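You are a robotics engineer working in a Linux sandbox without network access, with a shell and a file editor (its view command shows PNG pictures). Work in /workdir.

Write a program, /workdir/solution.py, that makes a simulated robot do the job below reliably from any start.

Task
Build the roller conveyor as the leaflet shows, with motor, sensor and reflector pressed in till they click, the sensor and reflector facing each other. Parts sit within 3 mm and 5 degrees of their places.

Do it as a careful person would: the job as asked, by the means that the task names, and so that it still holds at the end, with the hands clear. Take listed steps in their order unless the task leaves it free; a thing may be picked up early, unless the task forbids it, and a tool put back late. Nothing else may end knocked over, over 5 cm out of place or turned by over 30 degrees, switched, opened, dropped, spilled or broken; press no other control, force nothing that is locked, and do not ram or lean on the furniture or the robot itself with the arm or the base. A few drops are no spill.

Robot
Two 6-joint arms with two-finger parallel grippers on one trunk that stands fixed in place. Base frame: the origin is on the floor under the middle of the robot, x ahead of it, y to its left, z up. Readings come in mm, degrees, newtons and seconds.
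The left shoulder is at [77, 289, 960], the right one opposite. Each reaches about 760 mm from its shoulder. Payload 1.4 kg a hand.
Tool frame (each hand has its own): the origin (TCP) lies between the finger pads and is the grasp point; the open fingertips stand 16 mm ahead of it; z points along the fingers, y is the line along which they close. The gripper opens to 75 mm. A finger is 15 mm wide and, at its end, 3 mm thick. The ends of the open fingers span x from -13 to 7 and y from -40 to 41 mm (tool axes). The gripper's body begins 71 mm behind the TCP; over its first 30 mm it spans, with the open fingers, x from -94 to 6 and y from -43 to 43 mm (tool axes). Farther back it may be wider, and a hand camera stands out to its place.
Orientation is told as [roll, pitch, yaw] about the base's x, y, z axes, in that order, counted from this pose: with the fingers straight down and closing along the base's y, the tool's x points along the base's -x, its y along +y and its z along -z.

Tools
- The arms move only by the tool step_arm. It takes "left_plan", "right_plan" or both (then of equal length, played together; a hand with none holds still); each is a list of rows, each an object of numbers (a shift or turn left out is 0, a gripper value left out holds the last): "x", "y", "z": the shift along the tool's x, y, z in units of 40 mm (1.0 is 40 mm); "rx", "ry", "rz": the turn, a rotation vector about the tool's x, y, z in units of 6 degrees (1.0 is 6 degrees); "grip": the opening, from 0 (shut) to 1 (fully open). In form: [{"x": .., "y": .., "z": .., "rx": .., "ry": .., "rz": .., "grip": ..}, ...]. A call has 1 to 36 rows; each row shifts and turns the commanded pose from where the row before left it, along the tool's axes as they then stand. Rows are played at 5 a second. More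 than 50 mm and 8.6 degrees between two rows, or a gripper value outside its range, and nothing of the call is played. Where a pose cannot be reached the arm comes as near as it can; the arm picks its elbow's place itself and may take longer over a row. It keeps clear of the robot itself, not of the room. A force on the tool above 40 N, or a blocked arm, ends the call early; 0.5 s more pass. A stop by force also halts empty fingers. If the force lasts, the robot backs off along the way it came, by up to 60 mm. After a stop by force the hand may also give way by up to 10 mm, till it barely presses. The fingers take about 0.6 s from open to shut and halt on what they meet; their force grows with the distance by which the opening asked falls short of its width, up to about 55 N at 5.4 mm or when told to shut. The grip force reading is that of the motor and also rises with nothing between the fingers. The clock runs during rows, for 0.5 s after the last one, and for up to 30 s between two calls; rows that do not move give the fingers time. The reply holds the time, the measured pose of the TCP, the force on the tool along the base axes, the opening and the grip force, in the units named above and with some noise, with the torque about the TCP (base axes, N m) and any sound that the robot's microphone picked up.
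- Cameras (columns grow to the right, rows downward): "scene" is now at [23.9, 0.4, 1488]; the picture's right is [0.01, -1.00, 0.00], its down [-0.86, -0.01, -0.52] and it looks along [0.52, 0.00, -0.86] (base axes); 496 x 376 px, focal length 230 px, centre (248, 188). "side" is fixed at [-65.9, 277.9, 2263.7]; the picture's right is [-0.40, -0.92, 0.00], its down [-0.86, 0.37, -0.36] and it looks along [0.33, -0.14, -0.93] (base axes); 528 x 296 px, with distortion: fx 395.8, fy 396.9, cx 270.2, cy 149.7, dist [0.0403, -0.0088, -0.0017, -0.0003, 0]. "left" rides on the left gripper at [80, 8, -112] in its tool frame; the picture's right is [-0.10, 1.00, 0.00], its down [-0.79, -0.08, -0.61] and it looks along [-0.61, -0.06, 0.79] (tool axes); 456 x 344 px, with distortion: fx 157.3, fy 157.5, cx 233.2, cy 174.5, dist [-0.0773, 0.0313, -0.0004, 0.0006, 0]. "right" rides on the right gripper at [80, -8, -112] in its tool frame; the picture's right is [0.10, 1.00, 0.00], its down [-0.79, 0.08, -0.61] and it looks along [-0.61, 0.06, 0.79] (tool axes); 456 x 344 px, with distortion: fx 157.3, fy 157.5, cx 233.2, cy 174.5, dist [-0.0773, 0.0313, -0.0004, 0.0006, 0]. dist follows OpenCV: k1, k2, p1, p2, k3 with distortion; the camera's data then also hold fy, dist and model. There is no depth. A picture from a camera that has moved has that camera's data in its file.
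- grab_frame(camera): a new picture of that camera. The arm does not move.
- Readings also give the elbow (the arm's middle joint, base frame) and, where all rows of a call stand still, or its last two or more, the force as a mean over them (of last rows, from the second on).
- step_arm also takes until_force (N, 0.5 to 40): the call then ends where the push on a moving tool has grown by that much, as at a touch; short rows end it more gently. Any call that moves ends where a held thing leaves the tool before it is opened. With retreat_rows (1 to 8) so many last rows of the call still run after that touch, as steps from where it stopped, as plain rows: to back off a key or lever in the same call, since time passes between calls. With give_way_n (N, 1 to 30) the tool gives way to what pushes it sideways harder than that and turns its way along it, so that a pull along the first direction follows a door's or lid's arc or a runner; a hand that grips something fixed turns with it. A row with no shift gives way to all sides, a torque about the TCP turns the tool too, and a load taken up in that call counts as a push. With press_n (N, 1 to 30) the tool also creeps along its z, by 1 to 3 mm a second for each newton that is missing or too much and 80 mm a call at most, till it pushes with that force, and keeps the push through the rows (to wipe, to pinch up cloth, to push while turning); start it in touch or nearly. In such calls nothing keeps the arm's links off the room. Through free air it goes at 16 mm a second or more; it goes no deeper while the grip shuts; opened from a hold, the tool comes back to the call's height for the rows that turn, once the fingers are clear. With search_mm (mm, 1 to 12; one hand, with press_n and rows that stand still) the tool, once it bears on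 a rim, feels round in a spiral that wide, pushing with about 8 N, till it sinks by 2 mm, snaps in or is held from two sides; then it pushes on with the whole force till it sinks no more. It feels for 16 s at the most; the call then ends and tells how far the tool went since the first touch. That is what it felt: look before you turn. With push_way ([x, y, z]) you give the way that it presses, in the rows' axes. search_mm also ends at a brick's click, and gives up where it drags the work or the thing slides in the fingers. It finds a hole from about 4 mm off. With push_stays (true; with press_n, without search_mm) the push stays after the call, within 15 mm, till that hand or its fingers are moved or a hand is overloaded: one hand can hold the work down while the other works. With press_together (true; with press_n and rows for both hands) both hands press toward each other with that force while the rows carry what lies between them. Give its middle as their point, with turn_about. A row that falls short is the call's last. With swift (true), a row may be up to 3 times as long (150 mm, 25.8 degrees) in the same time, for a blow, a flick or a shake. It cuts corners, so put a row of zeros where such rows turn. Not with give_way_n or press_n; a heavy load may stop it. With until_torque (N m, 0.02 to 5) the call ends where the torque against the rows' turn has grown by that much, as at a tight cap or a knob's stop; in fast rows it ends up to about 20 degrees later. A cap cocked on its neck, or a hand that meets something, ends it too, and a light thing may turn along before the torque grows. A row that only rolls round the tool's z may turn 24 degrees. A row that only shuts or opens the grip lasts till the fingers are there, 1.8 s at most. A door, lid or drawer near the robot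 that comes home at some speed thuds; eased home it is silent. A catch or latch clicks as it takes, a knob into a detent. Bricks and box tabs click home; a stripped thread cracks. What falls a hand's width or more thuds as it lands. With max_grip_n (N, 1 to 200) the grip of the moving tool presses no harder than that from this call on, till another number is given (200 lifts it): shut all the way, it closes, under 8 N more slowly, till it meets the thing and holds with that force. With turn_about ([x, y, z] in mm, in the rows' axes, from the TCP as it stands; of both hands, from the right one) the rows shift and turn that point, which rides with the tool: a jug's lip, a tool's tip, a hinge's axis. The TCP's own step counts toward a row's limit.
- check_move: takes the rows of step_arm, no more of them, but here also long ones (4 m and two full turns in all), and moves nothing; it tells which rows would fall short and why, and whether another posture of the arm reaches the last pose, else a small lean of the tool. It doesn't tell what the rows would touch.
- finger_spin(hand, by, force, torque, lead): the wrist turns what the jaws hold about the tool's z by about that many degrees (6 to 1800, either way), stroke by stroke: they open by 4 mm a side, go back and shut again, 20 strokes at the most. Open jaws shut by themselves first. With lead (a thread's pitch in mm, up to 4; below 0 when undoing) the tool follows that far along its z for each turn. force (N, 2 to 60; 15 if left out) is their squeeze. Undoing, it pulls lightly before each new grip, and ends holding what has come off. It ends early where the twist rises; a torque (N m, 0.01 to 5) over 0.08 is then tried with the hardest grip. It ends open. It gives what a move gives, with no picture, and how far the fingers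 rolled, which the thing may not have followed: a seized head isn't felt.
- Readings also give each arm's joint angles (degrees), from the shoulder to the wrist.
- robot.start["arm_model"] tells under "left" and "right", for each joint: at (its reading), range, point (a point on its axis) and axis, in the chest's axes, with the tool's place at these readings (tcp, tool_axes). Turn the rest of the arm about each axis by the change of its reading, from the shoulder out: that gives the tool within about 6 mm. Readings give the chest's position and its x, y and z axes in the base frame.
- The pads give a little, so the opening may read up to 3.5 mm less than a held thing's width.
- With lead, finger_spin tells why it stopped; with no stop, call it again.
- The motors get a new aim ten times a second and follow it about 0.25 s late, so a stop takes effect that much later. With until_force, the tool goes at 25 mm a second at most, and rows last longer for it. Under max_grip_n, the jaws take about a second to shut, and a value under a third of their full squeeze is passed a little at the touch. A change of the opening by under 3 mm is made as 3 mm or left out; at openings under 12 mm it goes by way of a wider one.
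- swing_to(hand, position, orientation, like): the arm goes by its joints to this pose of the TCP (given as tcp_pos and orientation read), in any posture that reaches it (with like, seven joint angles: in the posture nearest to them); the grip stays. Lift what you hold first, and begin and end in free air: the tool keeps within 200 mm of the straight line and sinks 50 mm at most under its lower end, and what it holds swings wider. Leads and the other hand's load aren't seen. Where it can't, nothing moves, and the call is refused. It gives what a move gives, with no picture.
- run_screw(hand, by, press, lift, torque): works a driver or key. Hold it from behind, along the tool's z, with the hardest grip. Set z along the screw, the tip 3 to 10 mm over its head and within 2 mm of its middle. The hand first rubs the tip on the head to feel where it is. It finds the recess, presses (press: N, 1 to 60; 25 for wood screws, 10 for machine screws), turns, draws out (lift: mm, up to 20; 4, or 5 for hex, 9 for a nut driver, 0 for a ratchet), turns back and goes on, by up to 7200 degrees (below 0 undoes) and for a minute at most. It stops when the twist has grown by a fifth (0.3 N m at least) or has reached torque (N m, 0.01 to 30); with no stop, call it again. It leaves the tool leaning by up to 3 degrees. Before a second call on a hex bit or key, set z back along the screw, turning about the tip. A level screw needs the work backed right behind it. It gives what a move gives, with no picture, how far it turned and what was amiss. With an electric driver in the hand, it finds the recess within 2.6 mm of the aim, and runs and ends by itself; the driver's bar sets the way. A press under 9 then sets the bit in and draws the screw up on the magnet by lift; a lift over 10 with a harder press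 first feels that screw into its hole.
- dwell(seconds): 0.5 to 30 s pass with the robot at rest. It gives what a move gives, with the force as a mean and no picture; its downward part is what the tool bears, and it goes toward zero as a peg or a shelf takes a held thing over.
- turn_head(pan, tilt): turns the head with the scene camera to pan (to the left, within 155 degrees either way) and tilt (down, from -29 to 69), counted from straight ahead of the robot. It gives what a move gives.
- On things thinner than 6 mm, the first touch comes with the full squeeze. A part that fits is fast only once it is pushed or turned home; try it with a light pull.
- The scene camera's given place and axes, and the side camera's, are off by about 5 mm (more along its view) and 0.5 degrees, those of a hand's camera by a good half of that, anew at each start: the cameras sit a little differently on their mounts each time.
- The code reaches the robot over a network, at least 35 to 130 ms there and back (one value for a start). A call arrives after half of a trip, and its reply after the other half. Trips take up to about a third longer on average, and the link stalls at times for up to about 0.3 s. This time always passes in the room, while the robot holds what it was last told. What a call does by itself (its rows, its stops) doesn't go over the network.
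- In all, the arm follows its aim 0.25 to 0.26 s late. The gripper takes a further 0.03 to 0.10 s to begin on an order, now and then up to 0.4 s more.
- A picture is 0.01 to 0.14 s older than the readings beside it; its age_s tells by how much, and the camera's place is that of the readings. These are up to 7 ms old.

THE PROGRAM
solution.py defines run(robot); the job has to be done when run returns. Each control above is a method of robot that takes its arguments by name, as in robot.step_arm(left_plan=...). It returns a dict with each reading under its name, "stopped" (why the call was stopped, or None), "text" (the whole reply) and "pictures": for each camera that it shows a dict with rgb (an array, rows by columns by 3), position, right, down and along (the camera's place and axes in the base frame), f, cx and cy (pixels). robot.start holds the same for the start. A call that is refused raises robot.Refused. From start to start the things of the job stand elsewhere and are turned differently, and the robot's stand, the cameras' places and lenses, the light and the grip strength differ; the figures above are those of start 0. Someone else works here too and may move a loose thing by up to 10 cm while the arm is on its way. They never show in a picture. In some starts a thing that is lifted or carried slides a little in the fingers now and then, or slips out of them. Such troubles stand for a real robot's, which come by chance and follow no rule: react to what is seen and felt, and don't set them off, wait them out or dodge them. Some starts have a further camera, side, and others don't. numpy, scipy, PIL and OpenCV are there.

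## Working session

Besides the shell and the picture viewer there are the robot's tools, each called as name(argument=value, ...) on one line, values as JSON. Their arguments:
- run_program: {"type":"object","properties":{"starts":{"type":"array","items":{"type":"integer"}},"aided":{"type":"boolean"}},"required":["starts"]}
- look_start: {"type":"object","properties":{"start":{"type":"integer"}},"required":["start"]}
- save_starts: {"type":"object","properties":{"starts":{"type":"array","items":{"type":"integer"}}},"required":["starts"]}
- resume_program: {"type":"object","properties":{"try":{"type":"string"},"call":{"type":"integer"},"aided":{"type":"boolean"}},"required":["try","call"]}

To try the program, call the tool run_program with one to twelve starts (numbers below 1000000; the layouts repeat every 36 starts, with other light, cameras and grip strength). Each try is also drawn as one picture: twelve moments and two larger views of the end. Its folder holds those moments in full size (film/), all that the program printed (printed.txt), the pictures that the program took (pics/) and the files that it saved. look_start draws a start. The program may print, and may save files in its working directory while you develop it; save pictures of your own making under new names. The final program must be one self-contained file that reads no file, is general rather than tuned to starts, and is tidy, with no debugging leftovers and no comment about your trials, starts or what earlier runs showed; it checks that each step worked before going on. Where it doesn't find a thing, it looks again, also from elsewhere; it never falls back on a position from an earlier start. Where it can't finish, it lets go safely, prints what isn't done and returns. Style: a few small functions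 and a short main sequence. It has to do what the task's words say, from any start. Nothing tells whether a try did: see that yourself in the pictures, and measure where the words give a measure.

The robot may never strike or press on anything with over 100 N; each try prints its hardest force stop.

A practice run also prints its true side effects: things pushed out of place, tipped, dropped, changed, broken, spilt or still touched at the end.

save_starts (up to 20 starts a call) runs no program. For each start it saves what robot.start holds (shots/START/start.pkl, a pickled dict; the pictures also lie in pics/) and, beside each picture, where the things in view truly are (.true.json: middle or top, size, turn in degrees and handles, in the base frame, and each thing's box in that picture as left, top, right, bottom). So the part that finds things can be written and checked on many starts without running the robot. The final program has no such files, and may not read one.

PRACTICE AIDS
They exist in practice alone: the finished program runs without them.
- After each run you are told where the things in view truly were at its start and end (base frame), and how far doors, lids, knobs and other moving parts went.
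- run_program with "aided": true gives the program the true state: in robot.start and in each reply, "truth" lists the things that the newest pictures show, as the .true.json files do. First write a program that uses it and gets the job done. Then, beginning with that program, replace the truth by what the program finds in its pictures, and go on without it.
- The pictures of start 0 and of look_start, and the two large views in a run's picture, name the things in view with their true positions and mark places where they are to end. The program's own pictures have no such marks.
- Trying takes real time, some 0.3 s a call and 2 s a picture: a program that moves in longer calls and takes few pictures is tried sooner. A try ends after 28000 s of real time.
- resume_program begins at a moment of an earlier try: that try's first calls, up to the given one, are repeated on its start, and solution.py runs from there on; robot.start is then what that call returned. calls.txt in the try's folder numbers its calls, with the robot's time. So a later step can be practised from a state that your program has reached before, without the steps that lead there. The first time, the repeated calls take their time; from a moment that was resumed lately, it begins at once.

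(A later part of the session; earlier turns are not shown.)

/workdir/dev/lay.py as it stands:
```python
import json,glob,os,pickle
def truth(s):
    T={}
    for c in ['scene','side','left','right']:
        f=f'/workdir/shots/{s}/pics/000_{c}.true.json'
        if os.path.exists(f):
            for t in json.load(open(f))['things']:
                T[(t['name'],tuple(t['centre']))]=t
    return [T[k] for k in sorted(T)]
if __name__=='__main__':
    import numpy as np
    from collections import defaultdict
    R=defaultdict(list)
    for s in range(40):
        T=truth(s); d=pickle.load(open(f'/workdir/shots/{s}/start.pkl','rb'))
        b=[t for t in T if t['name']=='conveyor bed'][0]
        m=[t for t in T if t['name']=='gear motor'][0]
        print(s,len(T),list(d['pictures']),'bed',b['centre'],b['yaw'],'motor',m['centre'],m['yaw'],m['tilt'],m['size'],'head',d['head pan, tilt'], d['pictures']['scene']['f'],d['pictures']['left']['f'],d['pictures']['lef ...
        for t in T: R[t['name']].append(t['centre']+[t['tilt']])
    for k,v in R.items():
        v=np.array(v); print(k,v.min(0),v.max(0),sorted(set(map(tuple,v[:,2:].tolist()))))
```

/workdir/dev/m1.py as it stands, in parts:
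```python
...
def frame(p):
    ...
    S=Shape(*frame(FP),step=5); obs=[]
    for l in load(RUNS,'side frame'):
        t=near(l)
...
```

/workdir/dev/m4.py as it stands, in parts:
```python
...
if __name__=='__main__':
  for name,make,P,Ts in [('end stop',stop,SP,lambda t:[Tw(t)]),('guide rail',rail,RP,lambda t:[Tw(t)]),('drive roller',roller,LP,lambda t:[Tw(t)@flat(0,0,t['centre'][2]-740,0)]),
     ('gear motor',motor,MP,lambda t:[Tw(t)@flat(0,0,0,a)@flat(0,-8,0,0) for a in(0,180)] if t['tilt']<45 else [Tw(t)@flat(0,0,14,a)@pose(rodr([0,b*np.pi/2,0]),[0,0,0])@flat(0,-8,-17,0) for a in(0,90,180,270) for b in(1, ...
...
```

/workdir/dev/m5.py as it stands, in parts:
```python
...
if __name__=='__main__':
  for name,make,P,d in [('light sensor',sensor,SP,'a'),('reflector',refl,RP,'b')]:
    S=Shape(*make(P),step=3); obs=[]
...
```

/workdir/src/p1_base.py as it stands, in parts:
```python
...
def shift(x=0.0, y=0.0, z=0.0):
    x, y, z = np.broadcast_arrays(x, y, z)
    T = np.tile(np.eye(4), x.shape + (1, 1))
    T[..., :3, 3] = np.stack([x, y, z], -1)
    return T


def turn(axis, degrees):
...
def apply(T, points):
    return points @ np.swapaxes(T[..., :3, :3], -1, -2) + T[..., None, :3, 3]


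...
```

View /workdir/view/a.png

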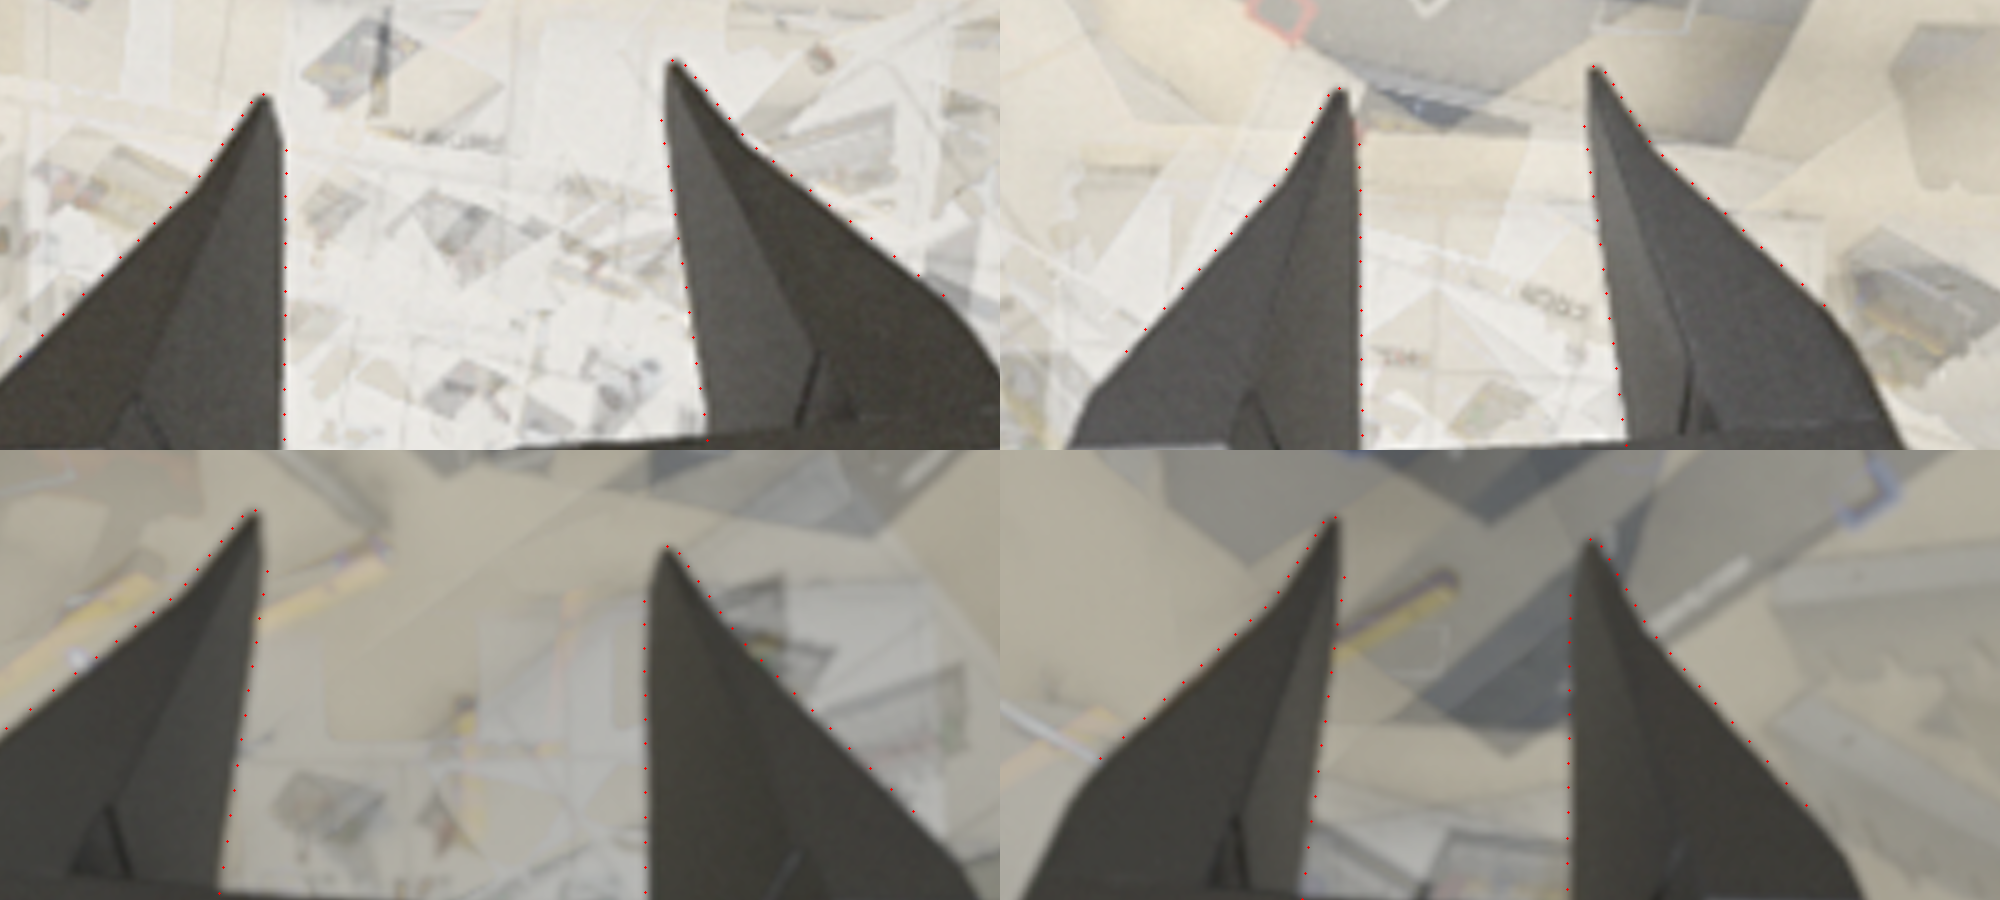

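```bash
cd /workdir/src; cat > p3_shapes.py <<'E'
# ---------------------------------------------------------------- shapes of the things

class Solid:
    """A convex polygon drawn out along an axis."""

    def __init__(self, colour, polygon, low, high, axis=2, smooth=False):
        polygon = np.array(polygon, np.float32)
        polygon = polygon if cv2.contourArea(polygon, True) > 0 else polygon[::-1]
        e = np.eye(3)[axis]
        ring = polygon @ np.eye(3)[[(axis + 1) % 3, (axis + 2) % 3]]
        A, B = ring + low * e, ring + high * e
        N = np.cross(np.roll(ring, -1, 0) - ring, e)
        N /= norm(N, axis=1)[:, None]
        self.colour, self.corners, self.axis = colour, np.r_[A, B], e
        self.planes = np.r_[np.c_[N, (N * A).sum(1)], [np.r_[e, high], np.r_[-e, -low]]]
        self.edges = []      # two ends, the normals of the two faces, whether it shows only as an outline
        for i in range(len(N)):
            self.edges += [(A[i - 1], A[i], N[i - 1], -e, False), (B[i - 1], B[i], N[i - 1], e, False),
                           (A[i], B[i], N[i - 1], N[i], smooth)]

    def holds(self, points, slack=0.0):
        return (points @ self.planes[:, :3].T - self.planes[:, 3]).max(1) < slack

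    def patches(self, step):
        """Rows of [point, normal, area] spread over the faces."""
        for plane in self.planes:
            n = plane[:3]
            u = np.roll(self.axis, 1) if abs(n @ self.axis) > 0.5 else self.axis
            axes = np.array([u, np.cross(n, u)])
            face = self.corners[np.abs(self.corners @ n - plane[3]) < 1e-3] @ axes.T
            size = np.ptp(face, axis=0)
            counts = np.ceil(size / step).astype(int)
            cells = (np.array(list(np.ndindex(*counts))) + 0.5) * size / counts + face.min(0)
            for point in cells @ axes + n * plane[3]:
                if self.holds(point[None], 1e-3)[0]:
                    yield np.r_[point, n, (size / counts).prod()]


def box(colour, x, y, z):
    """Each extent is a pair of bounds or a half width."""
    (x0, x1), (y0, y1) = [(-v, v) if np.isscalar(v) else v for v in (x, y)]
    return Solid(colour, [(x0, y0), (x1, y0), (x1, y1), (x0, y1)], *z)


def circle(a, b, radius, count):
    t = np.arange(count) * 2 * np.pi / count
    return np.c_[np.cos(t), np.sin(t)] * radius * (1 + (np.pi / count) ** 2 / 4) + (a, b)


def rod(colour, a, b, radius, low, high, axis=2, count=8):
    return Solid(colour, circle(a, b, radius, count), low, high, axis, smooth=True)


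def socket(colour, x, y, outer, wall, z):
    (x0, x1), (y0, y1) = (x - outer[0], x + outer[0]), (y - outer[1], y + outer[1])
    return ([box(colour, (x0, x1), span, z) for span in ((y0, y0 + wall), (y1 - wall, y1))]
            + [box(colour, span, (y0 + wall, y1 - wall), z) for span in ((x0, x0 + wall), (x1 - wall, x1))])


def mark(points, normal=(0, 0, 1), closed=True):
    """Lines drawn on a face."""
    points, normal = np.array(points, float), np.array(normal, float)
    return [(points[i - 1], points[i], normal, normal, False) for i in range(0 if closed else 1, len(points))]


def hole(x, y, z, radius):
    return mark(np.c_[circle(x, y, radius, 10), np.full(10, z)])


class Shape:
    """Points along the edges and on the faces of some solids, to be compared with pictures."""

    def __init__(self, solids, marks=(), step=5.0):
        self.solids = solids
        self.corners = np.concatenate([s.corners for s in solids])
        self.middle = (self.corners.min(0) + self.corners.max(0)) / 2
        self.radius = norm(self.corners - self.middle, axis=1).max()
        rows = []
        for a, b, n1, n2, smooth in [e for s in solids for e in s.edges] + list(marks):
            length = norm(b - a)
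            count = max(1, round(length / step))
            rows += [np.r_[a + (b - a) * (k + 0.5) / count, (b - a) / length, n1, n2, smooth, length / count]
                     for k in range(count)]
        rows = np.array(rows)
        P, t, n1, n2 = (rows[:, i:i + 3] for i in (0, 3, 6, 9))
        bend = (n1 * n2).sum(1)[:, None]
        across = [(m * bend - n) / np.sqrt(np.maximum(1 - bend ** 2, 1e-9)) for m, n in ((n1, n2), (n2, n1))]
        first, second = self.holds(P + 0.05 * (n1 + across[0])), self.holds(P + 0.05 * (n2 + across[1]))
        ahead = self.holds(P + 0.05 * (n1 + n2))
        keep = (~first & ~second & ~ahead) | ((first ^ second) & ahead & (rows[:, 12] == 0))
        self.points, self.tangents, self.normals = P[keep], t[keep], np.stack([n1, n2])[:, keep]
        self.smooth, self.lengths, self.drawn = rows[keep, 12] > 0, rows[keep, 13], bend[keep, 0] > 0.999
        faces = [(row, s.colour) for s in solids for row in s.patches(2 * step)]
        faces = [(row, colour) for row, colour in faces if not self.holds(row[None, :3] + 0.05 * row[3:6])[0]]
        self.patches, self.colours = np.array([f[0] for f in faces]), np.array([f[1] for f in faces])

    def holds(self, points):
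        return np.any([s.holds(points) for s in self.solids], 0)

    def hides(self, eye, points, grow=-0.08):
        """Which points the solids hide from the eye, all in the shape's frame."""
        hidden = np.zeros(len(points), bool)
        for solid in self.solids:
            N, d = solid.planes[:, :3], solid.planes[:, 3:] + grow
            here, there = N @ points.T - d, (N @ eye)[:, None] - d
            t = here / (here - there + 1e-12)
            enter = np.where(here > 0, np.where(there > 0, 2, t), 0).max(0)
            hidden |= enter < np.where((here <= 0) & (there > 0), t, 1).min(0)
        return hidden


def bed_shape():
    solids = [box('slate', 140, 105, (2.5, 10))]
    solids += [rod('steel', x, y, 2.5, 10, 22.6) for x in (-80, 80) for y in (-61, 61)]
    solids += socket('red', 40, 88, (10.5, 10.5), 3, (10, 22.2)) + socket('blue', 40, -88, (10.5, 10.5), 3, (10, 22.2))
    return Shape(solids + socket('steel', -80, 0, (17.6, 23.7), 2.4, (10, 14.6)))


def frame_shape():
    cuts = [(-106, 2.4)] + [(x, 3.4) for x in SLOTS] + [(106, 2.4)]
    ends = [-120] + [x + s * w for x, w in cuts for s in (-1, 1)] + [120]
    teeth = [Solid('steel', [(42.7, a), (55.6, a), (58.8, a + 2), (58.8, b - 2), (55.6, b), (42.7, b)], -3, 3, axis=1)
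             for a, b in zip(ends[::2], ends[1::2])]
    pins = [rod('steel', x, 0, 2.5, 58.8, 69.7) for x in (-60, 60)]
    return Shape([box('steel', 120, 3, (0, 42.7)), box('steel', 120, (3, 26), (0, 5))] + teeth + pins,
                 hole(-80, 15, 5, 3.6) + hole(80, 15, 5, 3.6))


def roller_shape(colour):
    return Shape([rod(colour, 0, 0, 11, -40.5, 40.5, axis=0, count=16)]
                 + [rod('steel', 0, 0, 2.5, *span, axis=0) for span in ((-52, -40.5), (40.5, 52))], step=4)


def motor_shape():
    return Shape([box('black', 20, 14, (0, 30)), box('steel', 11, 14.1, (8.6, 30.1)),
                  rod('orange', 0, 21, 13, 25, 37, axis=0, count=16)], step=3)


def post_shape(head, marks=()):
    return Shape([box('steel', 7, 7, (0, 10)), box('steel', 12, 12, (10, 14)), box('steel', 7, 7, (14, 74))] + head,
                 marks, step=3)


def leaflet_shape():
    face = np.array([(0, 0), (265, 135), (264, 137), (-1, 2)])
    return Shape([Solid('paper', face, -210, 210, axis=1)], step=12)


def grasps(width, points, pitches, spins=(0, 180), facing=np.eye(4), cost=0.0):
    """Tool poses on a part, with the pads' middle at these (x, z), each with its width and its cost."""
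    return [(shift(x, 0, z) @ facing @ turn('z', spin) @ turn('y', pitch) @ DOWN @ shift(z=-PAD), width,
             cost + extra + (pitch / 30) ** 2)
            for x, z, extra in points for spin in spins for pitch in pitches]


def give(rolls, yaws=(0,), roll_cost=1.0):
    """Turns of the hand about the pads' middle which the part follows as the fingers shut, with their cost."""
    return [(turn('z', yaw) @ turn('x', roll), roll_cost * (roll / 12) ** 2 + (yaw / 12) ** 2 + bool(roll or yaw))
            for roll in rolls for yaw in yaws]


class Kind:
    """What all things of one sort share. Parts lie along their x; posts face along it."""

    def __init__(self, name, shape, bulk, grips=(), slack=give([0]), rests=(np.eye(4),), half_turn=False):
        self.name, self.shape, self.slack, self.rests, self.half_turn = name, shape, slack, rests, half_turn
        self.bulk = np.array(bulk, float)        # rounded boxes: middle, half size, radius
        self.grips, self.widths, self.costs = [np.array(v) for v in zip(*grips)] or [None] * 3


PAD = 8.0                                        # the pads' middle lies this far ahead of the TCP
SLOTS = [-80, -40, 0, 40, 80]
PITCHES = [-50, -42, -34, -26, -18, -9, 0, 12, 24, 34]
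ALL_ROUND = range(-180, 180, 9)
LEANS, SKEWS = [0, -10, 10, -20, 20, -30, 30], [0, -15, 15, -30, 30]
POST_PITCHES = [-66, -58] + PITCHES + [44]
POST_BULK = [(0, 0, 37, 7, 7, 37, 0), (0, 0, 12, 12, 12, 2, 0)]

BED = Kind('bed', bed_shape(), [(0, 0, 5, 140, 105, 5, 0), (40, 88, 16, 10.5, 10.5, 6, 0),
                                (40, -88, 16, 10.5, 10.5, 6, 0), (-80, 0, 12, 17.6, 23.7, 2.6, 0)]
           + [(x, y, 16, 0, 0, 6, 2.5) for x in (-80, 80) for y in (-61, 61)])
LEAFLET = Kind('leaflet', leaflet_shape(), [(100 + z / 4, 0, z + 13, 100 - z / 4, 212, 14, 0) for z in range(0, 260, 27)])
CRADLE = Kind('cradle', Shape([box('wood', 115, 35, (0, 9))], step=7), [(0, 0, 6, 115, 35, 6, 0)], half_turn=True)
STAND = Kind('stand', Shape([box('wood', 60, 25, (0, 8))]), [(0, 0, 4, 60, 25, 4, 0), (0, 0, 9, 44, 12, 9, 0)],
             half_turn=True)
FRAME = Kind('side frame', frame_shape(),
             [(0, 0, 29.5, 120, 3, 29.5, 0), (0, 14.5, 2.5, 120, 11.5, 2.5, 0)]
             + [(x, 0, 63, 0, 0, 4.5, 2.5) for x in (-60, 60)],
             grasps(6, [(x, 40, (x / 40) ** 2) for x in (0, -20, 20, -55, 55, -95, 95)], PITCHES), give(LEANS, SKEWS))
RAIL = Kind('guide rail', Shape([box('yellow', 95, 7, (0, 16))], hole(-60, 0, 16, 3) + hole(60, 0, 16, 3)),
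            [(0, 0, 8, 95, 7, 8, 0)],
            grasps(14, [(x, 11, (x / 30) ** 2) for x in (0, -30, 30, -70, 70)], PITCHES),
            give(LEANS[:5], SKEWS), half_turn=True)
ROLLER, DRIVE_ROLLER = (
    Kind(name, roller_shape(colour), [(0, 0, 0, 34, 0, 0, 11), (0, 0, 0, 50, 0, 0, 2.5)],
         grasps(22, [(x, z, (x / 15) ** 2 + (z / 2) ** 2) for x in (0, -25, 25) for z in (0, 3)], PITCHES),
         give(LEANS, SKEWS, 0.5), [shift(z=11)], half_turn=True)
    for name, colour in (('steel roller', 'steel'), ('drive roller', 'green')))
STOP = Kind('end stop', Shape([box('red', 56, 1.8, (14, 59.8)), box('red', 41.4, 7, (0, 14)),
                               box('black', 30, 5.5, (42, 60))], step=4),
            [(0, 0, 37, 56, 2, 23, 0), (0, 0, 7, 41.5, 7, 7, 0), (0, 0, 51, 30, 5.5, 9, 0)],
            grasps(11, [(x, 50, (x / 15) ** 2) for x in (0, -18, 18)], PITCHES), give(LEANS, SKEWS), half_turn=True)
MOTOR = Kind('motor', motor_shape(), [(0, 0, 15, 20, 14, 15, 0), (31, 0, 21, 3, 8, 8, 4)],
             grasps(28, [(0, 20, 0)], PITCHES)
             + grasps(57, [(8.5, 19, 0)], ALL_ROUND, facing=turn('z', 90), cost=1)
             + [g for s in (-90, 90) for g in grasps(30, [(0, 15, 0)], PITCHES, facing=turn('x', s) @ shift(z=3))],
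             give(LEANS[:5], SKEWS), [np.eye(4)] + [shift(z=14) @ turn('x', s) for s in (-90, 90)])
ARROW = [(-9.3, -2.9), (-9.3, 2.9), (0.5, 2.9), (0.5, 7.7), (11.4, 0), (0.5, -7.7), (0.5, -2.9)]
SENSOR = Kind('sensor', post_shape([box('blue', 13, 10, (74, 104))], mark([(x, y, 104) for x, y in ARROW])),
              POST_BULK + [(1, 0, 89, 14, 10, 15, 0)],
              grasps(20, [(0, 88, 0)], POST_PITCHES) + grasps(14, [(0, 55, 1)], POST_PITCHES[:4], (0, 90, 180, 270))
              + grasps(27, [(0.5, 92, 1)], POST_PITCHES, (90, 270)), give([0, -6, 6]))
REFLECTOR = Kind('reflector', post_shape([box('black', 5, 14, (74, 104)), box('red', (5, 7), 13, (75, 103))]),
                 POST_BULK + [(1, 0, 89, 6, 14, 15, 0)],
                 grasps(28, [(0, 88, 0.5)], POST_PITCHES) + grasps(14, [(0, 55, 1)], POST_PITCHES[:4], (0, 90, 180, 270))
                 + grasps(12, [(1, 88, 0)], POST_PITCHES, (90, 270)), give([0, -6, 6]))


class Thing:
    def __init__(self, kind, pose):
        self.kind, self.pose = kind, pose
        self.fitted = False

    @property
    def middle(self):
        return apply(self.pose, self.kind.shape.middle[None])[0]


E
cd ../dev; python - <<'E'
from lay import truth
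import re,glob
for s in range(40):
    l=[t for t in truth(s) if 'leaflet' in t['name']]; b=[t for t in truth(s) if 'bed' in t['name']][0]
    print(s,b['centre'][:2],b['yaw'],[(t['centre'],t['yaw'],t['size'],t['tilt']) for t in l],len(truth(s)))
E
```

```text
0 [445.0, -1.0] -85.0 [] 16
1 [348.0, 99.0] 172.0 [] 16
2 [425.0, 52.0] -99.0 [] 16
3 [438.0, 58.0] -89.0 [] 16
4 [512.0, 184.0] -95.0 [] 16
5 [372.0, 32.0] 168.0 [] 16
6 [377.0, 101.0] -92.0 [] 16
7 [468.0, 194.0] -2.0 [] 15
8 [431.0, 117.0] 92.0 [] 16
9 [405.0, 108.0] -82.0 [([683.0, 101.0, 873.0], -84.0, [420.0, 193.0, 265.0], 0)] 16
10 [403.0, 130.0] -9.0 [] 16
11 [432.0, 131.0] -175.0 [] 16
12 [489.0, 67.0] -85.0 [] 16
13 [274.0, 180.0] -93.0 [([670.0, 151.0, 873.0], -92.0, [420.0, 193.0, 265.0], 0)] 16
14 [515.0, 98.0] -92.0 [] 16
15 [494.0, -32.0] 98.0 [] 16
16 [385.0, 33.0] 178.0 [] 16
17 [454.0, 113.0] -167.0 [] 16
18 [446.0, 79.0] -89.0 [] 16
19 [458.0, 191.0] -95.0 [] 16
20 [394.0, 43.0] -96.0 [] 16
21 [459.0, 127.0] -169.0 [] 15
22 [424.0, 65.0] -86.0 [([707.0, 122.0, 873.0], -80.0, [420.0, 193.0, 265.0], 0)] 16
23 [512.0, 57.0] -95.0 [] 16
24 [517.0, 199.0] -86.0 [] 16
25 [457.0, 45.0] -12.0 [] 16
26 [341.0, 115.0] 151.0 [] 16
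27 [520.0, 163.0] -91.0 [] 15
28 [490.0, 15.0] 177.0 [] 16
29 [418.0, 132.0] -85.0 [([699.0, 74.0, 873.0], -84.0, [420.0, 193.0, 265.0], 0)] 16
30 [369.0, 29.0] -92.0 [] 16
31 [443.0, -8.0] 157.0 [] 16
32 [431.0, 158.0] -86.0 [] 16
33 [406.0, 57.0] 155.0 [] 16
34 [389.0, -1.0] 159.0 [] 16
35 [485.0, -55.0] -92.0 [] 16
36 [445.0, -1.0] -85.0 [] 16
37 [348.0, 99.0] 172.0 [] 16
38 [425.0, 52.0] -99.0 [] 16
39 [438.0, 58.0] -89.0 [([718.0, -43.0, 873.0], -79.0, [420.0, 193.0, 265.0], 0)] 16
```

```bash
cd /workdir; ls; ls src dev; wc -l src/*.py dev/*.py
```

```text
dev
pics
runs
shots
solution.py
src
start0
view
dev:
__pycache__
ba.py
build.py
close.py
core.py
f1.py
f2.py
kerr.pkl
kin.py
lay.py
m0.py
m1.py
m2.py
m3.py
m4.py
m5.py
m6.py
o_frame.pkl
o_ller.pkl
o_otor.pkl
o_rail.pkl
o_stop.pkl
plot.py
s1.py
s2.py
s3.py
s4.py
s5.py
s6.py
s7.py
sheet.py
t1.py
t2.py
t3.py
t4.py
t5.py
up.py
vis.py

src:
p1_base.py
p2_arm.py
p3_shapes.py
   64 src/p1_base.py
  128 src/p2_arm.py
  228 src/p3_shapes.py
   26 dev/ba.py
    3 dev/build.py
    9 dev/close.py
  192 dev/core.py
   13 dev/f1.py
   42 dev/f2.py
   35 dev/kin.py
   21 dev/lay.py
   20 dev/m0.py
   42 dev/m1.py
    6 dev/m2.py
    6 dev/m3.py
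   31 dev/m4.py
   24 dev/m5.py
   13 dev/m6.py
   13 dev/plot.py
   13 dev/s1.py
   11 dev/s2.py
   11 dev/s3.py
   21 dev/s4.py
   14 dev/s5.py
   14 dev/s6.py
   11 dev/s7.py
   16 dev/sheet.py
   28 dev/t1.py
   24 dev/t2.py
   39 dev/t3.py
   23 dev/t4.py
   33 dev/t5.py
    8 dev/up.py
  145 dev/vis.py
 1327 total
```

```bash
cd /workdir; cat src/p1_base.py src/p2_arm.py
```

```text
"""Build the roller conveyor of the leaflet with two arms and their hand cameras."""
import itertools

import cv2
import numpy as np
from numpy.linalg import inv, norm

cv2.setNumThreads(1)

TABLE = 740.0
DOWN = np.diag([-1.0, 1.0, -1.0, 1.0])     # tool axes with the fingers straight down


class Trouble(Exception):
    """A step did not work."""


# ---------------------------------------------------------------- poses (4 x 4, mm and degrees)

def shift(x=0.0, y=0.0, z=0.0):
    x, y, z = np.broadcast_arrays(x, y, z)
    T = np.tile(np.eye(4), x.shape + (1, 1))
    T[..., :3, 3] = np.stack([x, y, z], -1)
    return T


def turn(axis, degrees):
    a = np.radians(degrees)
    i, j = ('xyz'.index(axis) + 1) % 3, ('xyz'.index(axis) + 2) % 3
    T = np.tile(np.eye(4), np.shape(a) + (1, 1))
    T[..., i, i] = T[..., j, j] = np.cos(a)
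    T[..., j, i], T[..., i, j] = np.sin(a), -np.sin(a)
    return T


def flat(x, y, z, yaw):
    return shift(x, y, z) @ turn('z', yaw)


def twist(v):
    """The pose of a small motion: shift in mm, rotation vector in radians."""
    T = shift(*v[:3])
    T[:3, :3] = cv2.Rodrigues(np.array(v[3:], float))[0]
    return T


def untwist(T):
    return np.r_[T[:3, 3], cv2.Rodrigues(np.ascontiguousarray(T[:3, :3]))[0].ravel()]


def apply(T, points):
    return points @ np.swapaxes(T[..., :3, :3], -1, -2) + T[..., None, :3, 3]


def yaw_of(T):
    return np.degrees(np.arctan2(T[..., 1, 0], T[..., 0, 0]))


def gap(A, B):
    """How far apart two poses are, in mm and in degrees."""
    d = untwist(inv(A) @ B)
    return norm(d[:3]), np.degrees(norm(d[3:]))


# ---------------------------------------------------------------- the arms

class Chain:
    """Kinematics of one arm. Joints count alike for both arms, from the upright reference posture."""

    REFERENCE = np.array([0, 0, 90, 90, 90, 0.0])
    USED = [0, 1, 3, 4, 5, 6]

    def __init__(self, start, side):
        model = start['arm_model'][side]
        points, axes = (np.array(model[k], float)[self.USED] for k in ('point', 'axis'))
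        points += start['chest position']
        tcp = np.add(model['tcp'], start['chest position'])
        for i, angle in enumerate(self.REFERENCE - np.array(model['at'])[self.USED]):
            R = cv2.Rodrigues(axes[i] * np.radians(angle))[0]
            tcp = R @ (tcp - points[i]) + points[i]
            points[i + 1:] = (points[i + 1:] - points[i]) @ R.T + points[i]
            axes[i + 1:] = axes[i + 1:] @ R.T
        self.sign = np.sign(axes.sum(1))
        self.base = np.r_[points[0, :2], points[1, 2]]
        wrist = np.r_[points[3, :2], points[4, 2]]
        self.links = np.diff([self.base, points[1], points[2], points[3], wrist, tcp], axis=0) * [1, 0, 1]
        self.low, self.high = np.sort(self.joints(np.array(model['range']).T), axis=0)

    def joints(self, reading):
        return (np.array(reading)[..., self.USED] - self.REFERENCE) * self.sign

    def frames(self, q):
        """The frames of the six joints and of the tool."""
        q = np.asarray(q, float)
        T, out = np.eye(4), []
        for i, (axis, link) in enumerate(zip('zyyyxz', [self.base, *self.links[:4], np.zeros(3)])):
            T = T @ shift(*link) @ turn(axis, q[..., i])
            out.append(T)
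        return np.stack(out + [T @ shift(*self.links[4]) @ DOWN], -3)

    def pose(self, q):
        return self.frames(q)[..., 6, :, :]

    def solve(self, T):
        """Joint angles for tool poses, NaN where the arm is too short."""
        W = T @ DOWN @ shift(*-self.links[4])
        x, y, z = np.moveaxis(W[..., :3, 3] - self.base, -1, 0)
        heading = np.arctan2(y, x)
        M = turn('z', -np.degrees(heading)) @ W
        pitch = np.arctan2(M[..., 0, 2], M[..., 2, 2])
        r = np.hypot(x, y) - self.links[0, 0] - self.links[3, 2] * np.sin(pitch)
        z = z - self.links[3, 2] * np.cos(pitch)
        a, b = norm(self.links[1]), norm(self.links[2])
        with np.errstate(invalid='ignore'):
            bend = np.arccos((r * r + z * z - a * a - b * b) / (2 * a * b))
        shoulder = np.arctan2(r, z) - np.arctan2(b * np.sin(bend), a + b * np.cos(bend))
        elbow = bend - np.arctan2(self.links[2, 0], self.links[2, 2])
        return np.degrees(np.stack([heading, shoulder, elbow, pitch - shoulder - elbow,
                                    -np.arcsin(np.clip(M[..., 1, 2], -1, 1)),
                                    np.arctan2(M[..., 1, 0], M[..., 1, 1])], -1))

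    def levers(self, q, point):
        """Rows of [motion of the point in mm, axis] for a radian of each joint."""
        F = self.frames(q)[..., :6, :, :]
        axes = np.stack([F[..., i, :3, k] for i, k in enumerate([2, 1, 1, 1, 0, 2])], -2)
        return np.concatenate([np.cross(axes, np.asarray(point)[..., None, :] - F[..., :3, 3]), axes], -1)


class Drive:
    """Moves one arm in joint space. Friction makes each joint trail its aim by a band."""

    BAND = np.array([0.33, 1.5, 0.72, 0.72, 0.75, 0.55])

    def __init__(self, robot, side):
        self.robot, self.side = robot, side
        self.chain = Chain(robot.start, side)
        self.read(robot.start)
        self.aim = self.q.copy()
        self.bias = np.zeros(6)      # where the band's middle lies, from the reading

    def read(self, reply):
        roll, pitch, yaw = reply[self.side + '_orientation']
        T = shift(*reply[self.side + '_tcp_pos']) @ turn('z', yaw) @ turn('y', pitch) @ turn('x', roll) @ DOWN
        rough, fine = self.chain.joints(reply[self.side + '_joint angles']), self.chain.solve(T)
        self.q = fine if np.abs(fine - rough).max() < 0.3 else rough
        self.width = reply[self.side + '_grip_width']
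        self.reply = reply

    def play(self, aims, opening=None, **options):
        """Send the aim through these joint vectors, one row each or more where a step is too long."""
        rows, last = [], self.aim
        for aim in aims:
            mm, degrees = gap(self.chain.pose(last), self.chain.pose(aim))
            count = int(max(mm / 42, degrees / 7.5, np.abs(aim - last).max() / 9)) + 1
            rows += list(np.linspace(last, aim, count + 1)[1:])
            last = aim
        for first in range(0, len(rows), 36):
            part = np.array([self.aim] + rows[first:first + 36])
            poses = self.chain.pose(part)
            steps = [untwist(T) / np.repeat([40, np.radians(6)], 3) for T in inv(poses[:-1]) @ poses[1:]]
            plan = [dict(zip(('x', 'y', 'z', 'rx', 'ry', 'rz'), s.tolist())) for s in steps]
            if opening is not None:
                plan[0]['grip'] = float(opening) / 75
            self.read(self.robot.step_arm(**{self.side + '_plan': plan}, **options))
            self.aim = part[-1]
            if self.reply['stopped']:
                self.aim = self.q + self.bias
                raise Trouble(f'the {self.side} arm was stopped: {self.reply["stopped"]}')

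    def follow(self, path, opening=None, free=True):
        """Lead the joints along a path, each aim ahead of its joint by the friction band."""
        before = self.q
        lead = np.clip(self.aim - self.bias - self.q, -self.BAND, self.BAND)
        aims, last = [], self.q
        for q in path:
            lead = np.where(np.abs(q - last) > 0.03, np.sign(q - last) * self.BAND, lead)
            aims.append(q + lead + self.bias)
            last = np.where(np.abs(q - last) > 0.03, q, last)
        self.play(aims + aims[-1:], opening)
        if free:
            moved = (self.q - before) * np.sign(lead) > 0.15
            self.bias = np.where(moved, self.aim - self.q - lead, self.bias)

    def settle(self, goal, tolerance=0.5, tries=4):
        """Correct until the tool rests within the tolerance of where these joints would put it."""
        for _ in range(tries):
            mm, degrees = gap(self.chain.pose(self.q), self.chain.pose(goal))
            if max(mm, 1.5 * degrees) < tolerance:
                return
            self.follow([goal])
```

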